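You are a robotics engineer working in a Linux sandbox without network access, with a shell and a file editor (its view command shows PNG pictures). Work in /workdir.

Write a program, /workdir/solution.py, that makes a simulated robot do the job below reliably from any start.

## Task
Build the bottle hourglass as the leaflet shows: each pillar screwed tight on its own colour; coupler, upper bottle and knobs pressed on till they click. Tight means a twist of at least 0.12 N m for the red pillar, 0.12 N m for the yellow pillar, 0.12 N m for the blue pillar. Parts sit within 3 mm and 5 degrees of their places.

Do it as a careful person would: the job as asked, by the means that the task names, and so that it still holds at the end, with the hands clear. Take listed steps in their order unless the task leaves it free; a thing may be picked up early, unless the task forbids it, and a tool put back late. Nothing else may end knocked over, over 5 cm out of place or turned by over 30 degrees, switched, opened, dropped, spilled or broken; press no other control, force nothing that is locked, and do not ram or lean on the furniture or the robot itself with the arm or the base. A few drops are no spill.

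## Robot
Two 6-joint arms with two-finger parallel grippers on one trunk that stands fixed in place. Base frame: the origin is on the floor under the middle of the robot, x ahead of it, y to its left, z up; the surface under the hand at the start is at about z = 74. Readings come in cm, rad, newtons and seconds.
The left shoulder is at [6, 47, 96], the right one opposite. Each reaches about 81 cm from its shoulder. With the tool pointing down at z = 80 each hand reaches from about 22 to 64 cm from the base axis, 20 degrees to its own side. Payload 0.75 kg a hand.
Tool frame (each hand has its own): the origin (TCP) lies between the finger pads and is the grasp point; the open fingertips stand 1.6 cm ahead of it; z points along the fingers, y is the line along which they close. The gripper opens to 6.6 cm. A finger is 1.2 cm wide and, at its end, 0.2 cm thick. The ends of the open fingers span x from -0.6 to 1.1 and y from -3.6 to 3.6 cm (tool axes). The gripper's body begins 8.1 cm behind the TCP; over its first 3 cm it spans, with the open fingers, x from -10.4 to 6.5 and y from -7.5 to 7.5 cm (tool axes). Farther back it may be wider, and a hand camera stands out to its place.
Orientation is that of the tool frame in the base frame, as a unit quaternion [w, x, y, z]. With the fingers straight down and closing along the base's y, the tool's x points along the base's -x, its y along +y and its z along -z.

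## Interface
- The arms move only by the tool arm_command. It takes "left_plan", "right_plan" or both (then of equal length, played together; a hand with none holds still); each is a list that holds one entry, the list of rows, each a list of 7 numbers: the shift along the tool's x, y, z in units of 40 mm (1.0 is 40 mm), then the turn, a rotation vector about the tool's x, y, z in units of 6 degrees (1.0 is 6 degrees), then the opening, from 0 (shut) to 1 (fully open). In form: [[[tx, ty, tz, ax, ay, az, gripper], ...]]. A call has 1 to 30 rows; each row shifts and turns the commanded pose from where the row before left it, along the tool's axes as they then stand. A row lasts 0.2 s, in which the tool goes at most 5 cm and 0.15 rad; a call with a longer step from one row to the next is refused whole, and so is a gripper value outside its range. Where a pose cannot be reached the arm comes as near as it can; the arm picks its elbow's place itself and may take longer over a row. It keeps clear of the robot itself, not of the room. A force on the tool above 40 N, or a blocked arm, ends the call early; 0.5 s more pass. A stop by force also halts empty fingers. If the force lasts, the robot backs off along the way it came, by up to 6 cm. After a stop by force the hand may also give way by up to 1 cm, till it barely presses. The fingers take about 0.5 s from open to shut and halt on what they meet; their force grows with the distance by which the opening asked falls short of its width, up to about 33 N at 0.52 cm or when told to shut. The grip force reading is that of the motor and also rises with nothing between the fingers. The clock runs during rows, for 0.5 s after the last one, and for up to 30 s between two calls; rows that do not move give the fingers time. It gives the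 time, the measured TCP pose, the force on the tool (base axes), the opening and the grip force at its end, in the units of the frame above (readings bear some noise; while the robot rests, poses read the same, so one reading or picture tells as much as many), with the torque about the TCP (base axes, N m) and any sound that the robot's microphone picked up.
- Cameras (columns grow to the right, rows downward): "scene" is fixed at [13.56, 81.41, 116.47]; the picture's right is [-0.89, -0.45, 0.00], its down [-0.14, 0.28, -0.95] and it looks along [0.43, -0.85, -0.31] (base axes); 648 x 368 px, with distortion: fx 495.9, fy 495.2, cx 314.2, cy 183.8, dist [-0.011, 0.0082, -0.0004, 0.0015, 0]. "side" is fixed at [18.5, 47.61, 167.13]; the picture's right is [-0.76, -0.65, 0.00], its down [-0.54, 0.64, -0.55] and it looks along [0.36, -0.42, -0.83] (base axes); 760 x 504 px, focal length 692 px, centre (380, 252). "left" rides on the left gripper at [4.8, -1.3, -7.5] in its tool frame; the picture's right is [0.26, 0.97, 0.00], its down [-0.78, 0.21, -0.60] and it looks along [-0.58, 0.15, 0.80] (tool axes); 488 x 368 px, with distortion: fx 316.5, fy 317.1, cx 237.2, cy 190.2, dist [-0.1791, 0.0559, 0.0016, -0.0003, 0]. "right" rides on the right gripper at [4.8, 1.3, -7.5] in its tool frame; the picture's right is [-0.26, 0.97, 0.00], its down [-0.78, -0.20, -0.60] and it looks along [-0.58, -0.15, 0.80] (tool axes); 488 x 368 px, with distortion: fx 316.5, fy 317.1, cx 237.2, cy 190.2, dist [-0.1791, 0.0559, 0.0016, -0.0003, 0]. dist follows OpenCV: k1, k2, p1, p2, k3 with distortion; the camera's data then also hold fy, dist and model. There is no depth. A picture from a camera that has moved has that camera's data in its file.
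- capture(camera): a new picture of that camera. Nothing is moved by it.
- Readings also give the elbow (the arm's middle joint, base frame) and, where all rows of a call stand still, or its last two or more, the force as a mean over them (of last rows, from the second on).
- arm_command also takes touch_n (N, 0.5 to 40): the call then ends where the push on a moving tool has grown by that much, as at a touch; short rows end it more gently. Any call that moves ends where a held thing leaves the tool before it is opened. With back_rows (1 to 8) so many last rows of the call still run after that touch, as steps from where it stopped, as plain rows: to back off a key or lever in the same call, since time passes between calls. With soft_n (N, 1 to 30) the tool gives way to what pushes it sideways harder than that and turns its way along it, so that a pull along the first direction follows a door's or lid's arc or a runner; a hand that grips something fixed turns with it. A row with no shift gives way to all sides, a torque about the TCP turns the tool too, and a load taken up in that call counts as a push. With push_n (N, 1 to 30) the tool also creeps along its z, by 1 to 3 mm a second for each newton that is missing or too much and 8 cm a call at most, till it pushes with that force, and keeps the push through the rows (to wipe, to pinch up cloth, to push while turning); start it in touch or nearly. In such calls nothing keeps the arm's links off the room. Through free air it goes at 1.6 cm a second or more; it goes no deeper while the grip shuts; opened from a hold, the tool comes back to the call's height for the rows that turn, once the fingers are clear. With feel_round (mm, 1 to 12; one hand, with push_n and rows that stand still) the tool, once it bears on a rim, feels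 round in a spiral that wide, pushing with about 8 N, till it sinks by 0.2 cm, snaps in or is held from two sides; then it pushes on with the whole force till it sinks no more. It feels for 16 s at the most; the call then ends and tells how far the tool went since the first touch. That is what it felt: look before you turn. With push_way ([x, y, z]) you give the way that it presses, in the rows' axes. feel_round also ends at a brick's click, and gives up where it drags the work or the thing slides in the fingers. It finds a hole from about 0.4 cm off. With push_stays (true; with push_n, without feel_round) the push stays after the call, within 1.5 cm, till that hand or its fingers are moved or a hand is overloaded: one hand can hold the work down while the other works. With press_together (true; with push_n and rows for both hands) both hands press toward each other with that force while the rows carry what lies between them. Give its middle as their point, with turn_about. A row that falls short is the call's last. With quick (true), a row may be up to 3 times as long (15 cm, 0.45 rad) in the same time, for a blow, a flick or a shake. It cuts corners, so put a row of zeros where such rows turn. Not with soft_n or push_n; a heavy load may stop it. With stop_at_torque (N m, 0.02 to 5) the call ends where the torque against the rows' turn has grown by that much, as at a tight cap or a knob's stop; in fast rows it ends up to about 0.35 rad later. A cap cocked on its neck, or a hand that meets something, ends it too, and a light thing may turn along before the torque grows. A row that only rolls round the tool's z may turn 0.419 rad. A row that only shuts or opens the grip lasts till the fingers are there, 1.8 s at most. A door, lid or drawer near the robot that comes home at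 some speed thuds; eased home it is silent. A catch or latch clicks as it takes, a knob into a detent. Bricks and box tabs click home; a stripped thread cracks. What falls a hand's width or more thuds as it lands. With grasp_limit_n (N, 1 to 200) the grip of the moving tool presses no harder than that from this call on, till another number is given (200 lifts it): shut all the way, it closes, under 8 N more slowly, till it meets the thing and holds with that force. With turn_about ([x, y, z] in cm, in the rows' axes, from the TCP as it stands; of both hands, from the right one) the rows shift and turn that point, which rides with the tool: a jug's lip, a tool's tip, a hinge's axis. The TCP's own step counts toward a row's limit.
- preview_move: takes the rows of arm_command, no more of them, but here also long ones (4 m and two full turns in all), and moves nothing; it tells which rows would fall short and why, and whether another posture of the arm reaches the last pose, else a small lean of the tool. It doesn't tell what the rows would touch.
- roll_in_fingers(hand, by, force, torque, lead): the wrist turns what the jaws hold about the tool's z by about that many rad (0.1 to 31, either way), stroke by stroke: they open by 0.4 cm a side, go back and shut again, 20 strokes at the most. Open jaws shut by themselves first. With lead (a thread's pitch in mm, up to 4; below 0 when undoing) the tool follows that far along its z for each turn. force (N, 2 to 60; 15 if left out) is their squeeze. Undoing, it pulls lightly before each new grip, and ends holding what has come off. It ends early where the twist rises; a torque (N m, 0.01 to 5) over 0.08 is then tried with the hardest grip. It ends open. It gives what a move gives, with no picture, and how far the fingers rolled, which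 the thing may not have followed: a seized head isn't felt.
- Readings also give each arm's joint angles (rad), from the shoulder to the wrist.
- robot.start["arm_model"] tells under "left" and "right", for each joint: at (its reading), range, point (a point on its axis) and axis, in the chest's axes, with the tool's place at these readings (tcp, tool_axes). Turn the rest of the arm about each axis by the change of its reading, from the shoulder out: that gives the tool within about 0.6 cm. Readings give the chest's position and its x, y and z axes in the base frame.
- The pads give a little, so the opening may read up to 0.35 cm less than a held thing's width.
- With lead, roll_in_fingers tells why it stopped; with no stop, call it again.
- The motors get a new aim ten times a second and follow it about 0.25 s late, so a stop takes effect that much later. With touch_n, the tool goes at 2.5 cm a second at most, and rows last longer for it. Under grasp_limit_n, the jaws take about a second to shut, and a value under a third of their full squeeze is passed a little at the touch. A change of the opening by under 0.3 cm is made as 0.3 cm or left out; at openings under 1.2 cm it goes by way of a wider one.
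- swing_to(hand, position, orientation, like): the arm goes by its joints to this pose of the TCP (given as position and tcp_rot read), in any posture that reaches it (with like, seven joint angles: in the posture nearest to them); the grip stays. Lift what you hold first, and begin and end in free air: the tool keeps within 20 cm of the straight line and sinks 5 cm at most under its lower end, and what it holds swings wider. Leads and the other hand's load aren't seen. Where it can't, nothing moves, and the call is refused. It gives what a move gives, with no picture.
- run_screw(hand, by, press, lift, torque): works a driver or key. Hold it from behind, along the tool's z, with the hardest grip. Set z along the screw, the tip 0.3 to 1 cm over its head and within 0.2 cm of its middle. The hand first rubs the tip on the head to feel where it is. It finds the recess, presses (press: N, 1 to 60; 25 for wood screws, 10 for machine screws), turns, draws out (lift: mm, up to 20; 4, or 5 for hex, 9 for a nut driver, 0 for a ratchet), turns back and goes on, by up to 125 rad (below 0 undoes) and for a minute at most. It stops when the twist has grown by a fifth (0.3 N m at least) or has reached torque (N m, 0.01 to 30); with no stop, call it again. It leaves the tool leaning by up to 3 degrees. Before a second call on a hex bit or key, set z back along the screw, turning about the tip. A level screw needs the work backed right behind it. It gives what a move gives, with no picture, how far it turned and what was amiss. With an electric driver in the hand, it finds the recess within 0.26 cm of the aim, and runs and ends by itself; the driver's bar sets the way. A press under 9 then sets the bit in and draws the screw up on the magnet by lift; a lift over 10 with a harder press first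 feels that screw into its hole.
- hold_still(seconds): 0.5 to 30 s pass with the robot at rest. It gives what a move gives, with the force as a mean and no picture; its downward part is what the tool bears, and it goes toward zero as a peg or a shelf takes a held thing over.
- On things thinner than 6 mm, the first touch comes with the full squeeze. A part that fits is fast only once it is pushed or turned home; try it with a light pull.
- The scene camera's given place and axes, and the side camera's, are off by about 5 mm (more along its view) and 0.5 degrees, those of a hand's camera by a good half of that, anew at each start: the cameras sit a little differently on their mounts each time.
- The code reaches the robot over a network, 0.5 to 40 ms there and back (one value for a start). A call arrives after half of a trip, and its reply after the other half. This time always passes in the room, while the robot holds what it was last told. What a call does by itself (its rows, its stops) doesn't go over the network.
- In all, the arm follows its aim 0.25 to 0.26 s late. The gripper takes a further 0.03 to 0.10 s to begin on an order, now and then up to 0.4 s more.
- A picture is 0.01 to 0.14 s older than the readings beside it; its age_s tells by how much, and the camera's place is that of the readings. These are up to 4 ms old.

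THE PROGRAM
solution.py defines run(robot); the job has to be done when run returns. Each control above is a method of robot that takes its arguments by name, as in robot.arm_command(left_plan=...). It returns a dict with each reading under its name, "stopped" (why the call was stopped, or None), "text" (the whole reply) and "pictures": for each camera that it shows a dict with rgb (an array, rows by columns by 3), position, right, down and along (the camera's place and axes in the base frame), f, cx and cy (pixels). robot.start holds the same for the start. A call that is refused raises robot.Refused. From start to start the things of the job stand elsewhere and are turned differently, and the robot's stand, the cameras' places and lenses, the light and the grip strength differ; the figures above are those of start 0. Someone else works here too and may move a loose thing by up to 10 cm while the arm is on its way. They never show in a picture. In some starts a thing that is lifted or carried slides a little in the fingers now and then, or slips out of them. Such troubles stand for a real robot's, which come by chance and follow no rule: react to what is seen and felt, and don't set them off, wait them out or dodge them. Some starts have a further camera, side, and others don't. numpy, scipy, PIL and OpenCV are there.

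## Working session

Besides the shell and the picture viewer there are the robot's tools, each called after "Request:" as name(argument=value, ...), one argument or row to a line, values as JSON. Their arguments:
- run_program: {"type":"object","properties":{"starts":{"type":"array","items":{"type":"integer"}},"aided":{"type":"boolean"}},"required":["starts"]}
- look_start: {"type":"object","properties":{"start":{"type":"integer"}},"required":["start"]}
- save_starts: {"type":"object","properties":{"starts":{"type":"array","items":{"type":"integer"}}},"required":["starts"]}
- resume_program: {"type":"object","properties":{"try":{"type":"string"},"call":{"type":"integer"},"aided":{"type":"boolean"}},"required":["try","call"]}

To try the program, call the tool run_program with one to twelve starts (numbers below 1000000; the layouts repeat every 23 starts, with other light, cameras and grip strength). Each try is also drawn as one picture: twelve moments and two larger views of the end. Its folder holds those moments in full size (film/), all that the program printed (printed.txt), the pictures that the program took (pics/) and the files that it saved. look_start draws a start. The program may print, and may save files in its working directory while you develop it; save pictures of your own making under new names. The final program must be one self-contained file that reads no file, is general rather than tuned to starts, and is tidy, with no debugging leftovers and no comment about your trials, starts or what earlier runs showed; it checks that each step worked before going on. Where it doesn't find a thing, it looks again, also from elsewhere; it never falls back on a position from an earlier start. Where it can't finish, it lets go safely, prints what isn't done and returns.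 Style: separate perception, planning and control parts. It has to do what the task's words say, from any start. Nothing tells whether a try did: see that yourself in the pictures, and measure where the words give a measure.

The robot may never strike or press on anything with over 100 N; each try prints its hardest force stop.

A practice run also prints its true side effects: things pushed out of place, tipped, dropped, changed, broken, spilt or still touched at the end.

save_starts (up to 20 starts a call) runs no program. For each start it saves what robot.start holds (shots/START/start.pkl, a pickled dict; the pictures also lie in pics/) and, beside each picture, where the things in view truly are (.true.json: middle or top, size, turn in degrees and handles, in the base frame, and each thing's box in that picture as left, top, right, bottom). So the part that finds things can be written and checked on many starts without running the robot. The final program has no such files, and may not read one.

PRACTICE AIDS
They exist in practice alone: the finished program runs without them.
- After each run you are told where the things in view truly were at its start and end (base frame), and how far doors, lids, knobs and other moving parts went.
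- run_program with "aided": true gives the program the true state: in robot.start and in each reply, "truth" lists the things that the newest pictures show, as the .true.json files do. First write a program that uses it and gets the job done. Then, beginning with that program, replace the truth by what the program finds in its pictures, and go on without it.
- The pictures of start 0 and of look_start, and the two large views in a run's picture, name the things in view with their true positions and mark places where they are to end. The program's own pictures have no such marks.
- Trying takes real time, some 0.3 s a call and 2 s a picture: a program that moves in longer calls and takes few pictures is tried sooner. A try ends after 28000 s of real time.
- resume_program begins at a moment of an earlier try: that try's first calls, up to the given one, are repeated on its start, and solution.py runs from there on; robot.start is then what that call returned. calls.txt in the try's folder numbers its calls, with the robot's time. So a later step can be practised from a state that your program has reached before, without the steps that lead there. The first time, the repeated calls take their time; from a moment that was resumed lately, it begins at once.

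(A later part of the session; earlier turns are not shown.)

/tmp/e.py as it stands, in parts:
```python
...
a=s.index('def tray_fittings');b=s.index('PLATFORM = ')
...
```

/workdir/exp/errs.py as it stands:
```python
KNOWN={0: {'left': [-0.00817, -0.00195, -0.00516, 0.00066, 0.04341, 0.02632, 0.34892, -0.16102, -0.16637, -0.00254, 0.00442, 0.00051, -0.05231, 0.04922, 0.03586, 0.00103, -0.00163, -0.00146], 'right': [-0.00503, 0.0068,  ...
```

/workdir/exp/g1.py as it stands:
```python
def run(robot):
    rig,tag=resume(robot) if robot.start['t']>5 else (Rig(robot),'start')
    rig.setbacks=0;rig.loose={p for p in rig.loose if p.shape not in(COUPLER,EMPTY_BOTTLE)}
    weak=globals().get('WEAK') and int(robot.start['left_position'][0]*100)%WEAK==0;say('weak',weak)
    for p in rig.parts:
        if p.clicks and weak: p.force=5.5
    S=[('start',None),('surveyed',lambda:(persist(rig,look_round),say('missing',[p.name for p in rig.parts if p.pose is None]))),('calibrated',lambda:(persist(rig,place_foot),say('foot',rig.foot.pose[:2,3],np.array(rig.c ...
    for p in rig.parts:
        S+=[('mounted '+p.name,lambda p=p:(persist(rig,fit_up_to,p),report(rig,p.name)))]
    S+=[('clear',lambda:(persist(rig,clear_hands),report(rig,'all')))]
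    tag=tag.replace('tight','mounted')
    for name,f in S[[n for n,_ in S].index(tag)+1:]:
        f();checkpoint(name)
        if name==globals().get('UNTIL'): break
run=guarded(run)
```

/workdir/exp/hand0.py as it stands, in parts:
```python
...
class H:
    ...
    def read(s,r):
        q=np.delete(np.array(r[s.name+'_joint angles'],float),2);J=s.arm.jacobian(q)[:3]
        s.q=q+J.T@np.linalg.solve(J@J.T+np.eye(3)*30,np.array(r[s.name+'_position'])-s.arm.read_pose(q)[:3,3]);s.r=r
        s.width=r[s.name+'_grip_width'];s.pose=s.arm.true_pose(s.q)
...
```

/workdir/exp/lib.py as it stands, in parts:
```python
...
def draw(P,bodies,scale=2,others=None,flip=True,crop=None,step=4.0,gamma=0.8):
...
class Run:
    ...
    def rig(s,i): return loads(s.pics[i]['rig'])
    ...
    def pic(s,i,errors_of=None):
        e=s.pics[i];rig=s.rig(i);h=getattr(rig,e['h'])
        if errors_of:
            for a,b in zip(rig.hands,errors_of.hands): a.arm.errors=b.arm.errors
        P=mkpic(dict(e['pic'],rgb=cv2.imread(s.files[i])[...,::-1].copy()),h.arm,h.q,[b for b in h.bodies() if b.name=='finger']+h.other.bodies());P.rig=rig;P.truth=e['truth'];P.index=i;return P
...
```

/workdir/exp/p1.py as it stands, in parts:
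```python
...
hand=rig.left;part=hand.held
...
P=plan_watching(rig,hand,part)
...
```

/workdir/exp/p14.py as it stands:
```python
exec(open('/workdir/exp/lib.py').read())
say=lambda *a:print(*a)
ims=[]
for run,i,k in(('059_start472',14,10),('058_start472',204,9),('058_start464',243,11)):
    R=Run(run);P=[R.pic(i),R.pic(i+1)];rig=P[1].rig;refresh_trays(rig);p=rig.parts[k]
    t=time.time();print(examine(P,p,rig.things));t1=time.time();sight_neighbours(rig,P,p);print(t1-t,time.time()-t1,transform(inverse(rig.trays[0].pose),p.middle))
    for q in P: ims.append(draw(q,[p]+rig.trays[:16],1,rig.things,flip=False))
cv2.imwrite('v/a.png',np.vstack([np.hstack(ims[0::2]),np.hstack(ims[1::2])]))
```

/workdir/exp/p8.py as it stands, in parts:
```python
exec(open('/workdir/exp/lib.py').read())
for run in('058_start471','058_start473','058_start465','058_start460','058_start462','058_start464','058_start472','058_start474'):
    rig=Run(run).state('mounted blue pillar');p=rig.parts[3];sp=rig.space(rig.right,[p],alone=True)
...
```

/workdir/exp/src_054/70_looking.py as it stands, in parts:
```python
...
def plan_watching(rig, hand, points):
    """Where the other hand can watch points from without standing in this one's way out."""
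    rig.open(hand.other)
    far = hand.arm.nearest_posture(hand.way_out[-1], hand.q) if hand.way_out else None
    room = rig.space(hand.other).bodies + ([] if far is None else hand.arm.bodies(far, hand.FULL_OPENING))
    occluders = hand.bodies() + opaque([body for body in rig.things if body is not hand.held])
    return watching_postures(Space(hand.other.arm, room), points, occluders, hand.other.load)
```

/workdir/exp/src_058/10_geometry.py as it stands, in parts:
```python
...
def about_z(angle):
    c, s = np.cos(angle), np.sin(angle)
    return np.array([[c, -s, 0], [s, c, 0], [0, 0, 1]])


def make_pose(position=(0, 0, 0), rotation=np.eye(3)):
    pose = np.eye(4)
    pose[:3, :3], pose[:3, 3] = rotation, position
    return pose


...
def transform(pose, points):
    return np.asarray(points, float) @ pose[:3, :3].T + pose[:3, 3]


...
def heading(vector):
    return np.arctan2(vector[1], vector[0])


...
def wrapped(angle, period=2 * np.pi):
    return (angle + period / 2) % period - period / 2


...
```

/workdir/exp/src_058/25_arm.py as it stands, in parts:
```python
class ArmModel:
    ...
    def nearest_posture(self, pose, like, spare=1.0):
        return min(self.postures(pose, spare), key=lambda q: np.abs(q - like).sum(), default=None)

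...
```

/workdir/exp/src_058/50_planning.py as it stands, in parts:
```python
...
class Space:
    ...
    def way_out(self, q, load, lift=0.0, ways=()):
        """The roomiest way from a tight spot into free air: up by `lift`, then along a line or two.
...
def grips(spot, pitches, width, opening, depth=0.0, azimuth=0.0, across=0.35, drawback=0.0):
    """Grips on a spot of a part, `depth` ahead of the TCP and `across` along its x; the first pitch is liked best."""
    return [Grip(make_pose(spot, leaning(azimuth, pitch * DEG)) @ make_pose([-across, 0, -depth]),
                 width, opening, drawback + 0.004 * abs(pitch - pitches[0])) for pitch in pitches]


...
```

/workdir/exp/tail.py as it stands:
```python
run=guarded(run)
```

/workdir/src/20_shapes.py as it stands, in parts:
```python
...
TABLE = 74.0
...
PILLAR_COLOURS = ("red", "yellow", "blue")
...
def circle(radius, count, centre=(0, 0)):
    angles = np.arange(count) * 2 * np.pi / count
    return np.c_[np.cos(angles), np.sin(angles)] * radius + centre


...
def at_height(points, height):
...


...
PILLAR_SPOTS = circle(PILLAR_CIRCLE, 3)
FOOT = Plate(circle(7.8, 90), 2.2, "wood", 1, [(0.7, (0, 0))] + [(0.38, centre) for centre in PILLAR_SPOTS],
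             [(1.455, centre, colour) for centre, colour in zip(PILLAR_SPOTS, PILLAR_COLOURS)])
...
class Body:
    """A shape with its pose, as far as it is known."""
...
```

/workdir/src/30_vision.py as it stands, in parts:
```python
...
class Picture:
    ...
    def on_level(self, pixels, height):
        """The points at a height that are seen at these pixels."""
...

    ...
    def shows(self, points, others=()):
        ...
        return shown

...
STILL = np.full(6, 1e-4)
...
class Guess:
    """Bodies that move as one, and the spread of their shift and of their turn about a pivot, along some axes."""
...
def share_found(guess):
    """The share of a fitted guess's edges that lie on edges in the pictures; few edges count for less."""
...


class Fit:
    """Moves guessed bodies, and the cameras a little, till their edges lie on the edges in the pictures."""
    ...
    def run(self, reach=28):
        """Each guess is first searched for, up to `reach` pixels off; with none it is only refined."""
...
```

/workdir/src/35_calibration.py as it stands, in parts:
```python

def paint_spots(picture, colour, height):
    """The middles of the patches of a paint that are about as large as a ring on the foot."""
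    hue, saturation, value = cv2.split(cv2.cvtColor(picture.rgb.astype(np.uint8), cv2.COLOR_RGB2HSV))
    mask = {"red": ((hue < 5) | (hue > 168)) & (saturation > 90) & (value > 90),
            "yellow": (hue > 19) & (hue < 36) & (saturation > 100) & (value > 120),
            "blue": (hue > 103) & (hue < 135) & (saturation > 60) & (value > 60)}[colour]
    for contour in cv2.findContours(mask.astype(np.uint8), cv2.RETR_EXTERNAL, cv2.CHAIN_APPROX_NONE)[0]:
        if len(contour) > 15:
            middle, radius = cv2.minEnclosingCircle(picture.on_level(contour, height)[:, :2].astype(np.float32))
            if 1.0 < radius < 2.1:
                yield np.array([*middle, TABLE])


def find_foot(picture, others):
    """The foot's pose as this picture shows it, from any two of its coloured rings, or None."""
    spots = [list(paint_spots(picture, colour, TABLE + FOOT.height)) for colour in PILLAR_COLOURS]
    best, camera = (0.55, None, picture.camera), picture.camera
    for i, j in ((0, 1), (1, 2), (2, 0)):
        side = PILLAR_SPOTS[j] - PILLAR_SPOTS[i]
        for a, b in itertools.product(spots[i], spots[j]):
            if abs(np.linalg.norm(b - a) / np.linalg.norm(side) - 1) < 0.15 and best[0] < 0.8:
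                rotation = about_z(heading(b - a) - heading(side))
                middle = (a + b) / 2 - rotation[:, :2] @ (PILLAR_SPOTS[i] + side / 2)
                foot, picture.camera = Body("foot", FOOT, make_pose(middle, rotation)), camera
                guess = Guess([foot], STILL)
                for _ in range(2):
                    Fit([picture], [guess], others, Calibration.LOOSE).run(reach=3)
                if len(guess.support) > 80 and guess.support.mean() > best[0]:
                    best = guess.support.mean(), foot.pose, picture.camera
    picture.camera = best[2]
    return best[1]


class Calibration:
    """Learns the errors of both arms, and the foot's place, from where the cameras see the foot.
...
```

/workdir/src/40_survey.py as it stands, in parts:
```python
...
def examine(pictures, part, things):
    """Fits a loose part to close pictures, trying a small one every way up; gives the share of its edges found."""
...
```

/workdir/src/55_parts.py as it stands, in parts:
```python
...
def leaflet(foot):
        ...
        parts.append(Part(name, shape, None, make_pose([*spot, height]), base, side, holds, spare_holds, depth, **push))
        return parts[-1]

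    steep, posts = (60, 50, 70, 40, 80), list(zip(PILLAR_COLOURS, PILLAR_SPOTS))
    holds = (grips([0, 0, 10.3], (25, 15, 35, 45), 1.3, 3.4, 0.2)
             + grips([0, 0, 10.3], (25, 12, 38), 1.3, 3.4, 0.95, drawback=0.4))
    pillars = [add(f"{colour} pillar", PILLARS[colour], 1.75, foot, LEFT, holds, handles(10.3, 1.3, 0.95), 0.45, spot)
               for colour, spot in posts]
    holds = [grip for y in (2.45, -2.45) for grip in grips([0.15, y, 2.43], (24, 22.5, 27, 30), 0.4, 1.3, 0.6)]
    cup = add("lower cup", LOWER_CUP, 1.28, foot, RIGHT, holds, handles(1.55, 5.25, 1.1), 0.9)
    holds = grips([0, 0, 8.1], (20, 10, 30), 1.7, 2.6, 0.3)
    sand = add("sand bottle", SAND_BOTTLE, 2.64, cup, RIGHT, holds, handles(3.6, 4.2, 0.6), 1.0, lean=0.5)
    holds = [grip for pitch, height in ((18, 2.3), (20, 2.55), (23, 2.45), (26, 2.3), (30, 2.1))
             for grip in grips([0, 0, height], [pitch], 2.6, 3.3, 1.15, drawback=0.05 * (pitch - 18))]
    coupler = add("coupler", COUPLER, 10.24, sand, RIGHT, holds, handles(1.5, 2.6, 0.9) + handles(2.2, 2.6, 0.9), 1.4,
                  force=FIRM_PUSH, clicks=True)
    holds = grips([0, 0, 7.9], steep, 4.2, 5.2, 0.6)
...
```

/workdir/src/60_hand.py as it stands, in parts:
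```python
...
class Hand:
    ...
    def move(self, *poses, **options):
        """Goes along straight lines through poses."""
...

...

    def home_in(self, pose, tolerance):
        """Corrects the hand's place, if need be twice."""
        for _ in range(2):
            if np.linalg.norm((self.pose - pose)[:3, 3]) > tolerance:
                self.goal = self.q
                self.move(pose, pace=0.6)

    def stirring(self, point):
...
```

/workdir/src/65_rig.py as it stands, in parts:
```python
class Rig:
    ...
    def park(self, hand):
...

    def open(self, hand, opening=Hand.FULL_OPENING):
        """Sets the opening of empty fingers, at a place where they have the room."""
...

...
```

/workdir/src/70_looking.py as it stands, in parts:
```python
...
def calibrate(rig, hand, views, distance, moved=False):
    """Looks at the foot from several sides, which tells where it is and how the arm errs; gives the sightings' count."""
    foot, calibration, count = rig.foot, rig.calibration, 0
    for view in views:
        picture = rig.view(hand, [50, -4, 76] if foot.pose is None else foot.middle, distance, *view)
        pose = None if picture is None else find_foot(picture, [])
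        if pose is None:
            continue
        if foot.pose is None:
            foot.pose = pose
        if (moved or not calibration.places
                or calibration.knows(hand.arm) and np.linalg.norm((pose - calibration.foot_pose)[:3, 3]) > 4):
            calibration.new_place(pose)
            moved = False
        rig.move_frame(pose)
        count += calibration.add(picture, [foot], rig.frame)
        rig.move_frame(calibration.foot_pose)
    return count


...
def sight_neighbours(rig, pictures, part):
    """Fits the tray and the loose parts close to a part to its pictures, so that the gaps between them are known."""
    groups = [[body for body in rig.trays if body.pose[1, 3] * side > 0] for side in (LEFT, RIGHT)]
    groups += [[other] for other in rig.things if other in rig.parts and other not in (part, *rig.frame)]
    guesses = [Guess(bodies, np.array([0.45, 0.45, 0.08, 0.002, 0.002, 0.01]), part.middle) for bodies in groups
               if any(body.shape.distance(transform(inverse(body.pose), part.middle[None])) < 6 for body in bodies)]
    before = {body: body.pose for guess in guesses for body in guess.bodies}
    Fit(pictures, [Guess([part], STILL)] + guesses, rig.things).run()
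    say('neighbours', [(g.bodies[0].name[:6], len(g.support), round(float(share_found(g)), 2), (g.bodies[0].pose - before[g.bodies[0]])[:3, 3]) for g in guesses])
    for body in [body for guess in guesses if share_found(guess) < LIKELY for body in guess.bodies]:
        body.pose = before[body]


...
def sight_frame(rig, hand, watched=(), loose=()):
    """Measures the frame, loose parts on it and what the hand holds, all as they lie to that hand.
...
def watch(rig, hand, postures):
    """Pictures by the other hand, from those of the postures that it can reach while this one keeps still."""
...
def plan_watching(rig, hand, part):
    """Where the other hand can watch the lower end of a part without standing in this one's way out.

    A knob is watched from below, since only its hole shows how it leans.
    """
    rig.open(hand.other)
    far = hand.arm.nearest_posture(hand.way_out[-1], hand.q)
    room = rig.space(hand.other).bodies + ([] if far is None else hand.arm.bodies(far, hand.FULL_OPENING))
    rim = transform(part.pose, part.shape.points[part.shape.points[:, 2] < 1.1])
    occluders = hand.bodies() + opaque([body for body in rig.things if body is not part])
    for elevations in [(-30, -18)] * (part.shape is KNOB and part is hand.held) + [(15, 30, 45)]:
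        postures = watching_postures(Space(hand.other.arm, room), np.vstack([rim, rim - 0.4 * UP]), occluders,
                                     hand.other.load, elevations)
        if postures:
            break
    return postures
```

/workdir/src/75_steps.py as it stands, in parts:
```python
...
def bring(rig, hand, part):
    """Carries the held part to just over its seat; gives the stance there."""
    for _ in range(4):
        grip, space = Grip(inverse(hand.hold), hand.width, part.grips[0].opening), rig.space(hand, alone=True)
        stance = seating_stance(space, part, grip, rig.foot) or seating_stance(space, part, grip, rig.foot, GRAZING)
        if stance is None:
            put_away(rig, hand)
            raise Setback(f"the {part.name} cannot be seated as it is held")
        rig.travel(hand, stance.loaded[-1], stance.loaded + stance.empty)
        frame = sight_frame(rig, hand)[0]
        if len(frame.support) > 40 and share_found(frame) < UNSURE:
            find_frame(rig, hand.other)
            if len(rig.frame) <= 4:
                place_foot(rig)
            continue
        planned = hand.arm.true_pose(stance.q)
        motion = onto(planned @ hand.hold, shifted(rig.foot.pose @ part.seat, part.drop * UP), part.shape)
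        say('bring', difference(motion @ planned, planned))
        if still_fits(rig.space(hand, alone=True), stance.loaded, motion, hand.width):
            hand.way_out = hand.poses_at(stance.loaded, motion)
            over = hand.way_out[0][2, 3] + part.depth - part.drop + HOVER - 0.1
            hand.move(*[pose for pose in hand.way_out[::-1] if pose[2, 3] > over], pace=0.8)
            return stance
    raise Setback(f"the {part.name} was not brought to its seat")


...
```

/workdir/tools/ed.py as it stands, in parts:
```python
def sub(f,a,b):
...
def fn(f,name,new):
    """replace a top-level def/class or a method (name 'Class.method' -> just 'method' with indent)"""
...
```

View /workdir/v/a.png

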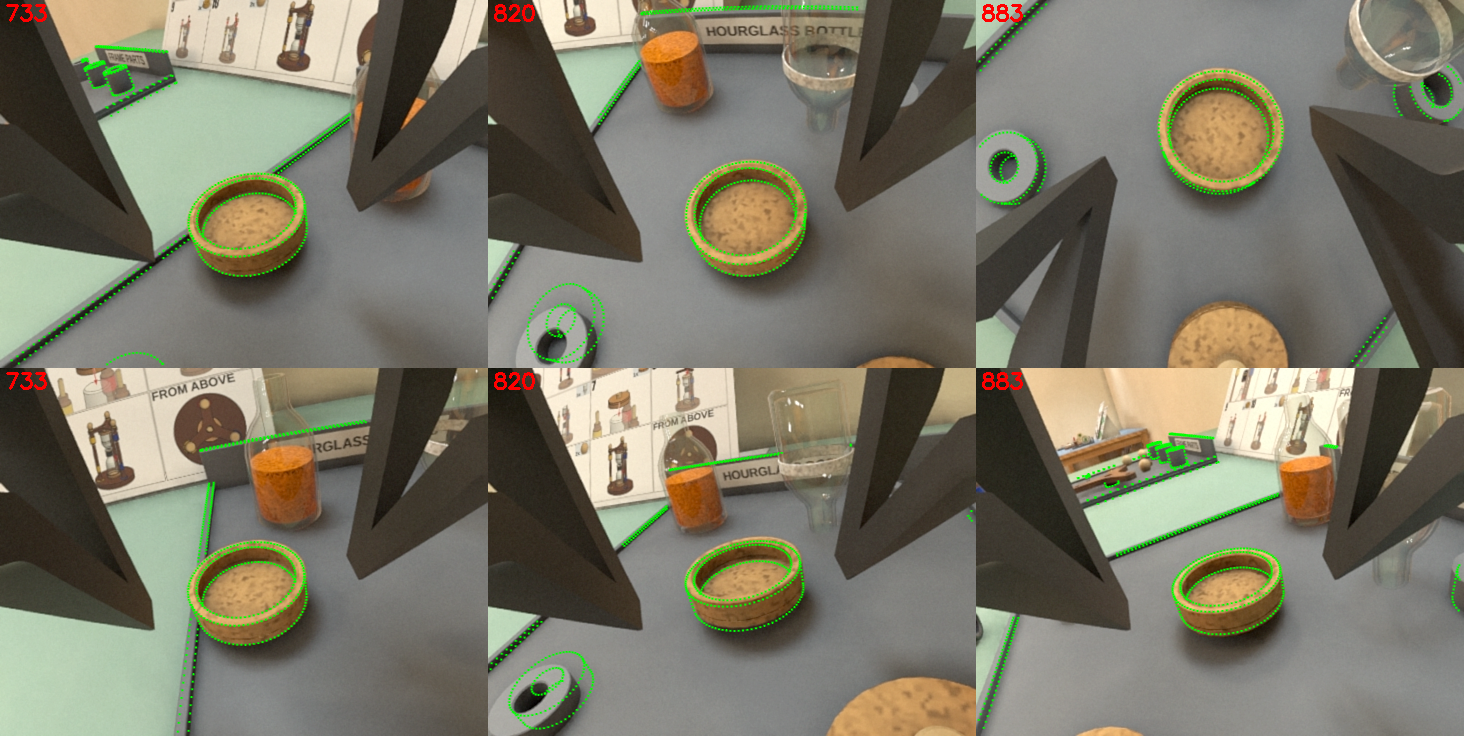

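```bash
cd /workdir; python - <<'E'
exec(open('/workdir/tools/ed.py').read())
sub('70','np.array([0.45, 0.45, 0.08, 0.002, 0.002, 0.01])','np.array([0.2, 0.2, 0.01, 0.001, 0.001, 0.006])')
sub('55','grips([0.15, y, 2.43], (24, 22.5, 27, 30), 0.4, 1.3, 0.6)','grips([0.15, y, 2.47], (29.5, 28), 0.4, 1.3, 0.6)')
fn('60','home_in','''    def home_in(self, pose, tolerance):
        """Corrects the hand's place, with less and less demand."""
        for allowed in tolerance * np.array([1, 1, 2.5, 3]):
            if np.linalg.norm((self.pose - pose)[:3, 3]) > allowed:
                self.goal = self.q
                self.move(pose, pace=0.6)
''')
sub('70','far = hand.arm.nearest_posture(hand.way_out[-1], hand.q)','far = hand.arm.nearest_posture(hand.way_out[-1], hand.q) if hand.way_out else None')
sub('75','''        frame = sight_frame(rig, hand)[0]
        if len(frame.support) > 40''','''        frame = sight_load(rig, hand)
        if len(frame.support) > 40''')
open('src/70_looking.py','a').write('''

def sight_load(rig, hand):
    """Measures the frame and the hold on a part, and gives the frame's guess.

    Where the hand's own picture leaves the hold in doubt, the other hand looks too.
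    """
    hold = hand.hold
    frame, load = sight_frame(rig, hand)
    if share_found(load) < 0.5:
        hand.hold, hand.held.pose = hold, hand.pose @ hold
        frame = sight_frame(rig, hand, watch(rig, hand, plan_watching(rig, hand, hand.held)))[0]
        rig.park(hand.other)
    return frame
''')
E
grep -n "def home_in" -B2 -A9 src/60_hand.py; python exp/p14.py
cat > exp/p20.py <<'E'
exec(open('/workdir/exp/lib.py').read())
say=lambda *a:print(*a)
R=Run('060_start706')
for t in (733,):
    i=max(i for i in range(len(R.pics)) if R.pics[i]['t']<=t+0.5);P=[R.pic(i-1),R.pic(i)];rig=P[1].rig;p=rig.parts[3]
    print(examine(P,p,rig.things));sight_neighbours(rig,P,p)
E
python exp/p20.py
```

```text
209-            self.way_out = []
210-
211:    def home_in(self, pose, tolerance):
212-        """Corrects the hand's place, with less and less demand."""
213-        for allowed in tolerance * np.array([1, 1, 2.5, 3]):
214-            if np.linalg.norm((self.pose - pose)[:3, 3]) > allowed:
215-                self.goal = self.q
216-                self.move(pose, pace=0.6)
217-
218-    def stirring(self, point):
219-        """The slight turn about a point of the hand that keeps all joints running while it sinks by 1 cm.
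220-
0.802428771270422
neighbours [('tray f', 1062, 0.58, array([-0.53,  0.16, -0.02])), ('knob o', 83, 0.76, array([-0.18,  0.04,  0.01]))]
1.8850185871124268 0.7444043159484863 [-16.31   0.57   0.61]
0.7728713441128768
neighbours [('tray f', 430, 0.74, array([-0.61,  0.3 ,  0.02]))]
1.8606064319610596 0.5961413383483887 [  9.63 -14.2    0.52]
0.7899490441031067
neighbours [('tray f', 628, 0.68, array([ 0.14,  0.43, -0.  ]))]
1.9265449047088623 0.6388633251190186 [ -0.46 -14.34   0.54]
0.7745950074296576
neighbours [('tray f', 314, 0.79, array([ 0.35, -0.07, -0.01]))]
```

```bash
cd /workdir; cat runs/05[5-9]*/printed.txt runs/060*/printed.txt | grep -E "^(Setback|Sliding|Backing)" | sed -E 's/ on the (red|yellow|blue) pillar//; s/(red|yellow|blue) pillar/pillar/' | cut -c1-90 | sort | uniq -c | sort -rn; python tools/says.py 058_start462 | head -3; python - <<'E'
exec(open('/workdir/exp/lib.py').read())
R=Run('058_start462');ims=[]
for i in [i for i,p in enumerate(R.pics) if p['t']<44][:16]:
    P=R.pic(i);ims.append(cv2.resize(draw(P,[],1),None,fx=0.7,fy=0.7));cv2.putText(ims[-1],'%d %s %s'%(i,R.pics[i]['h'][0],find_foot(P,[]) is not None),(5,20),0,0.7,(0,0,255),2)
while len(ims)%4: ims.append(ims[0]*0)
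cv2.imwrite('v/a.png',np.vstack([np.hstack(ims[k:k+4]) for k in range(0,len(ims),4)]))
E
```

```text
     40 Setback: the collar cannot be taken as it lies
     18 Setback: the pillar does not go onto its seat
     16 Setback: the knob does not go onto its seat
     11 Setback: the lower cup cannot be seated as it is held
      9 Backing off: the right arm fell short
      8 Setback: the coupler does not click
      7 Setback: the collar is no longer where it was
      6 Setback: there is no free way for the left hand
      6 Setback: the right arm fell short
      5 Sliding the foot: the fingertips missed the hole in the foot
      5 Setback: there is no free way for the right hand
      5 Setback: the lower cup is not to be seen
      5 Setback: the coupler is no longer where it was
      5 Setback: something keeps the fingers from the collar
      4 Setback: the left arm was stopped (left hand): the force on the tool passed its limit at 5
      4 Setback: the fingers missed the collar
      3 Setback: there is no place for the collar
      3 Setback: the lower cup does not go onto its seat
      3 Setback: the knob does not sit
      3 Setback: the foot is not to be seen
      2 Setback: the right arm was stopped in row 26 (right hand): the force on the tool passed it
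      2 Setback: the right arm was stopped in row 24 (right hand): the force on the tool passed it
      2 Setback: the left arm fell short
      2 Setback: the coupler does not go onto its seat
      2 Setback: something keeps the fingers from the pillar
      2 Setback: something keeps the fingers from the lower cup
      2 Setback: something keeps the fingers from the knob
      1 Setback: the upper cup is no longer where it was
      1 Setback: the sand bottle slipped out of the fingers
      1 Setback: the sand bottle has left its seat
      1 Setback: the right arm was stopped in row 27 (right hand): the force on the tool passed it
      1 Setback: the right arm was stopped (right hand): the force on the tool passed its limit at
      1 Setback: the pillar is not seen over its seat
      1 Setback: the lower cup does not sit
      1 Setback: the left arm was stopped (left hand): the force on the tool passed its limit at 4
      1 Setback: the left arm cannot follow the line
      1 Setback: the foot is no longer where it was
      1 Setback: the fingers missed the knurl
      1 Setback: the empty bottle cannot be seated as it is held
      1 Setback: the coupler is not seen over its seat
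      1 Setback: the coupler cannot be seated as it is held
      1 Setback: the collar is not seen over its seat
      1 Setback: the collar does not go onto its seat
      1 Backing off: the left arm fell short
== 058_start462
   0 weak None
  43 RETRY the foot is not to be seenException ignored on flushing sys.stdout:
BrokenPipeError: [Errno 32] Broken pipe
```

View /workdir/v/a.png

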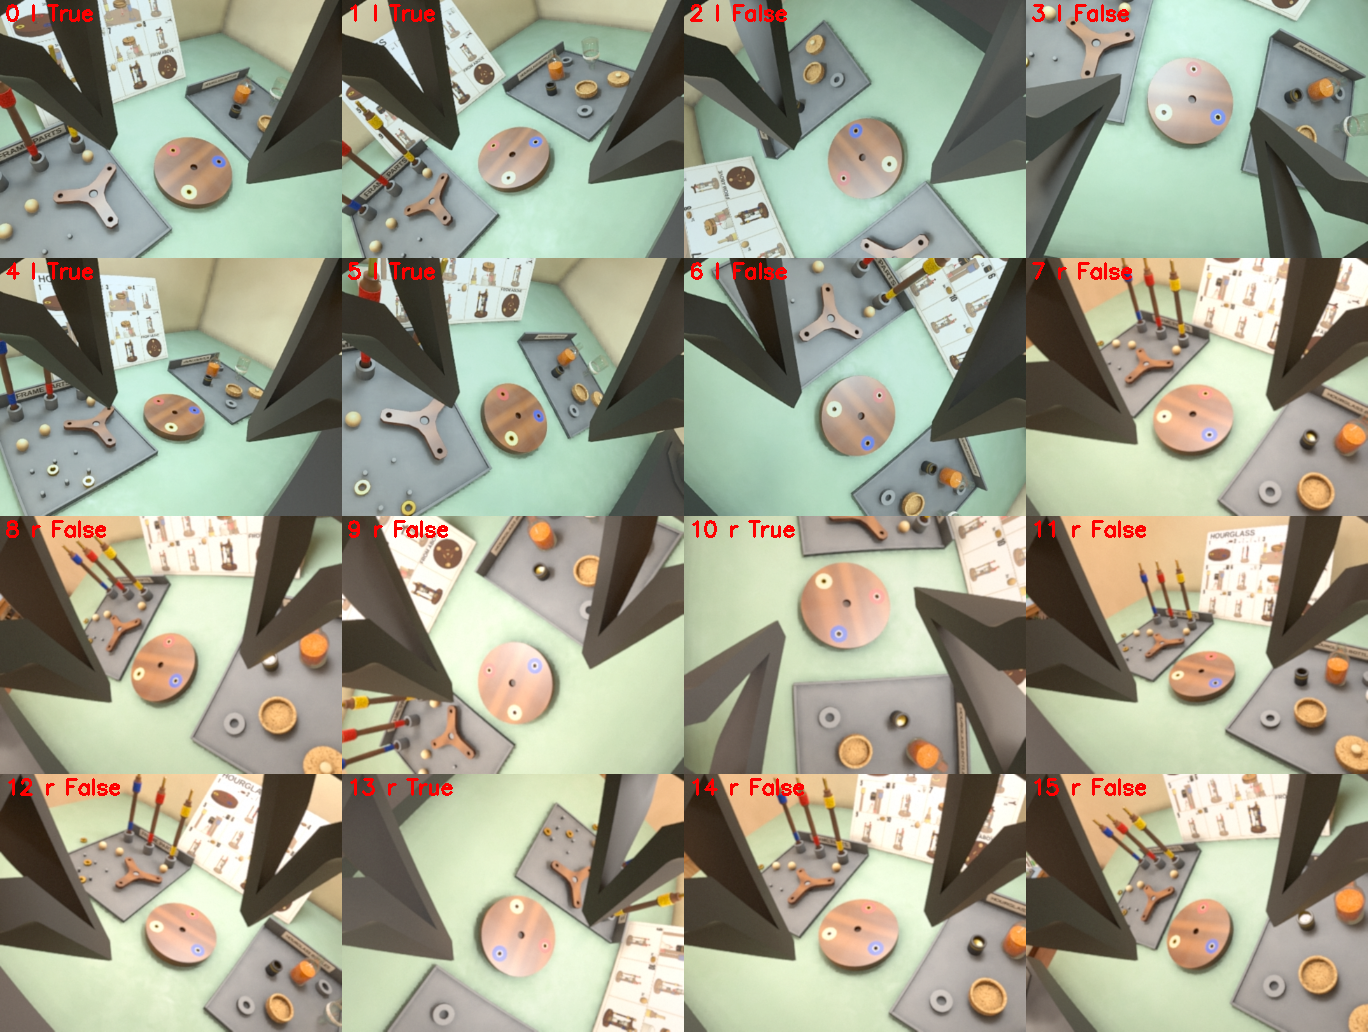

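```bash
cd /workdir; python - <<'E'
exec(open('/workdir/tools/ed.py').read())
fn('35','paint_spots','''def paint_spots(picture, colour, height):
    """The middles of patches as large as a ring on the foot that stand out by a paint, the plainest first.

    A patch counts once for each of a row of levels at which it is cut out, whatever the light.
    """
    weights, levels = {"red": ((1.0, -1.7, 0.7), np.arange(0.05, 1.2, 0.04)),
                       "yellow": ((0.3, 1.2, -0.5), np.arange(4.0, 6.2, 0.06)),
                       "blue": ((-1.0, 0.0, 1.0), np.arange(-0.3, 1.0, 0.06))}[colour]
    paint, patches = np.log(picture.rgb + 8) @ np.float32(weights), []
    for mask in (paint > value for value in levels):
        for contour in cv2.findContours(mask.astype(np.uint8), cv2.RETR_LIST, cv2.CHAIN_APPROX_NONE)[0]:
            if 25 < len(contour) < 600 and cv2.contourArea(contour, oriented=True) < 0:
                outline = picture.on_level(contour, height)[:, :2].astype(np.float32)
                middle, radius = cv2.minEnclosingCircle(outline)
                if 1.0 < radius < 2.1 and cv2.contourArea(outline) > 1.3 * radius ** 2:
                    patches.append([*middle, TABLE])
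    patches, spots = np.reshape(patches, (-1, 3)), []
    while len(patches) and len(spots) < 5:
        together = np.linalg.norm(patches[:, None] - patches, axis=2) < 0.8
        fullest = together[together.sum(1).argmax()]
        spots.append(np.median(patches[fullest], axis=0))
        patches = patches[~fullest]
    return spots
''')
sub('35','spots = [list(paint_spots(picture, colour, TABLE + FOOT.height)) for colour in PILLAR_COLOURS]','spots = [paint_spots(picture, colour, TABLE + FOOT.height) for colour in PILLAR_COLOURS]')
E
python exp/p21.py '0[56][780]_start???' ; for g in '[1.3,1.3,1.3]' '[.5,.5,.5]' '[1.25,1,.8]' '[.8,1,1.25]'; do python exp/p21.py '058*' $g; done
```

```text
462 ++++++++.+++++ 0.80 3s | 
missed 1 2s
462 +++++++...++X+ 0.60 3s | 
missed 3 3s
462 ++++++++.+++++ 0.76 3s | 
missed 1 2s
462 ++++++++.+++++ 0.64 3s | 
missed 1 3s
462 +.+.++++++++++ 0.57 7s | 472 +++.++++++++++ 0.60 5s | 473 ++++++++++++++ 0.57 5s | 474 +++.++++++++++ 0.64 4s | 
missed 4 4s
```

```bash
cd /workdir; python - <<'E'
exec(open('/workdir/tools/ed.py').read())
fn('35','find_foot','''def find_foot(picture, parts):
    """The pose of the foot, which bears some parts, as this picture shows it by any two of its rings; or None."""
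    spots = [paint_spots(picture, colour, TABLE + FOOT.height) for colour in PILLAR_COLOURS]
    best, camera = (0.62, None, picture.camera), picture.camera
    for i, j in ((0, 1), (1, 2), (2, 0)):
        side = PILLAR_SPOTS[j] - PILLAR_SPOTS[i]
        for a, b in itertools.product(spots[i], spots[j]):
            if abs(np.linalg.norm(b - a) / np.linalg.norm(side) - 1) < 0.15 and best[0] < 0.8:
                rotation = about_z(heading(b - a) - heading(side))
                pose = make_pose((a + b) / 2 - rotation[:, :2] @ (PILLAR_SPOTS[i] + side / 2), rotation)
                guess = Guess([Body("foot", FOOT, pose)] + [Body(part.name, part.shape, pose @ part.seat) for part in parts], STILL)
                picture.camera = camera
                for _ in range(2):
                    Fit([picture], [guess], (), Calibration.LOOSE).run(reach=3)
                if len(guess.support) > 80 and guess.support.mean() > best[0]:
                    best = guess.support.mean(), pose, picture.camera
    picture.camera = best[2]
    return best[1]
''')
s=open('src/70_looking.py').read().replace('find_foot(picture, [])','find_foot(picture, rig.frame[1:])');open('src/70_looking.py','w').write(s)
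E
cat > exp/p22.py <<'E'
import os; os.environ['OMP_NUM_THREADS']='1'; os.environ['OPENBLAS_NUM_THREADS']='1'
exec(open('/workdir/exp/lib.py').read())
cv2.setNumThreads(1)
from multiprocessing import Pool
def job(d):
    R=Run(os.path.basename(d));o=[]
    for i in range(50,len(R.pics)):
        rig=R.rig(i)
        if len(rig.frame)<2: continue
        P=R.pic(i);pts=transform(P.rig.foot.pose,at_height(circle(7,12),2.2))
        if P.shows(pts).mean()<0.9 or np.linalg.norm(P.camera[:3,3]-P.rig.foot.middle)>45: continue
        r=''
        for parts in ([],P.rig.frame[1:]):
            f=find_foot(copy.copy(P),parts)
            r+='.' if f is None else '+' if abs(wrapped(heading(f[:,0])-heading(P.rig.foot.pose[:,0])))<0.3 and np.linalg.norm((f-P.rig.foot.pose)[:3,3])<3 else 'X'
        o.append('%d:%s'%(len(rig.frame),r))
    return R.name[-3:],*o
with Pool(2) as P:
    for r in P.imap(job,sorted(glob.glob('/workdir/runs/'+sys.argv[1]))): print(*r)
E
time python exp/p22.py '060*'; python exp/p21.py '058*' '[1.3,1.3,1.3]';python exp/p21.py '060*'
```

```text
693 2:++ 2:++ 3:++ 3:++ 3:++ 3:++ 3:++ 3:++ 3:++ 4:++ 4:++ 4:.. 4:.+ 5:.+ 5:.+ 5:.+ 6:.. 6:..
694
697 2:++ 2:++ 3:.+ 3:.+ 3:++ 4:++ 4:.. 4:.. 4:.. 4:.+ 4:.+ 5:.+ 5:.+ 5:.+
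698 2:++ 2:++ 3:++ 3:++ 3:++ 3:++ 3:++ 3:++ 3:++ 3:++ 3:++ 4:++ 4:++ 4:.. 5:..
699 2:++ 2:.+ 2:++ 2:++ 3:++ 4:.+ 4:.+ 4:.+ 4:.+ 4:.. 4:.+ 4:.. 5:.+ 5:.+ 5:.+ 5:.+ 5:.+
700 2:++ 2:++ 3:++ 3:++ 3:++ 3:++ 3:++ 4:++ 4:.+ 4:.+ 4:.+ 4:.+ 5:.+ 5:.+ 5:.+
702 3:++ 3:++ 3:++ 4:++ 5:..
705 2:++ 2:++ 3:++ 3:.. 4:++ 4:.. 4:.+ 5:.+ 7:.+
706 2:++ 2:.. 2:.. 3:++ 3:.. 3:++ 3:++ 3:++ 4:.. 4:.. 4:.. 5:.+ 5:.+
707 2:++ 3:++ 3:++ 3:++ 3:++ 4:.. 5:.+ 5:.+ 5:.+
709 2:++ 2:.. 2:++ 2:++ 3:++ 3:++ 4:++ 4:++ 4:.. 4:.+ 4:.+ 4:.+ 5:.. 5:.+ 5:.+
711 2:++ 3:.. 4:++ 4:.. 5:.+ 5:.+ 5:.+
462 +++++++...++X. 0.63 3s | 
missed 4 2s

missed 0 2s
real	1m30.958s
user	2m52.373s
sys	0m0.993s
```

```bash
cd /workdir; wc -l src/*; cat go.sh final.sh; ls runs | tail -5
```

```text
    20 src/00_head.py
    97 src/10_geometry.py
   224 src/20_shapes.py
   148 src/25_arm.py
    12 src/28_colours.py
   319 src/30_vision.py
   113 src/35_calibration.py
   177 src/40_survey.py
   223 src/50_planning.py
   254 src/55_parts.py
   285 src/60_hand.py
    76 src/65_rig.py
   234 src/70_looking.py
   448 src/75_steps.py
    16 src/90_run.py
  2646 total
#!/bin/bash
cd /workdir; cat src/[0-8]* exp/dev.py exp/g1.py exp/tail.py > solution.py; echo "UNTIL='$1'" >> solution.py; python -c "import solution"
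#!/bin/bash
cd /workdir; cat src/[0-9]* | grep -v -E '^\s*(if .*: )?say\(' > solution.py; python -c "import solution" && grep -c say solution.py; wc -l solution.py
060_start705
060_start706
060_start707
060_start709
060_start711
```

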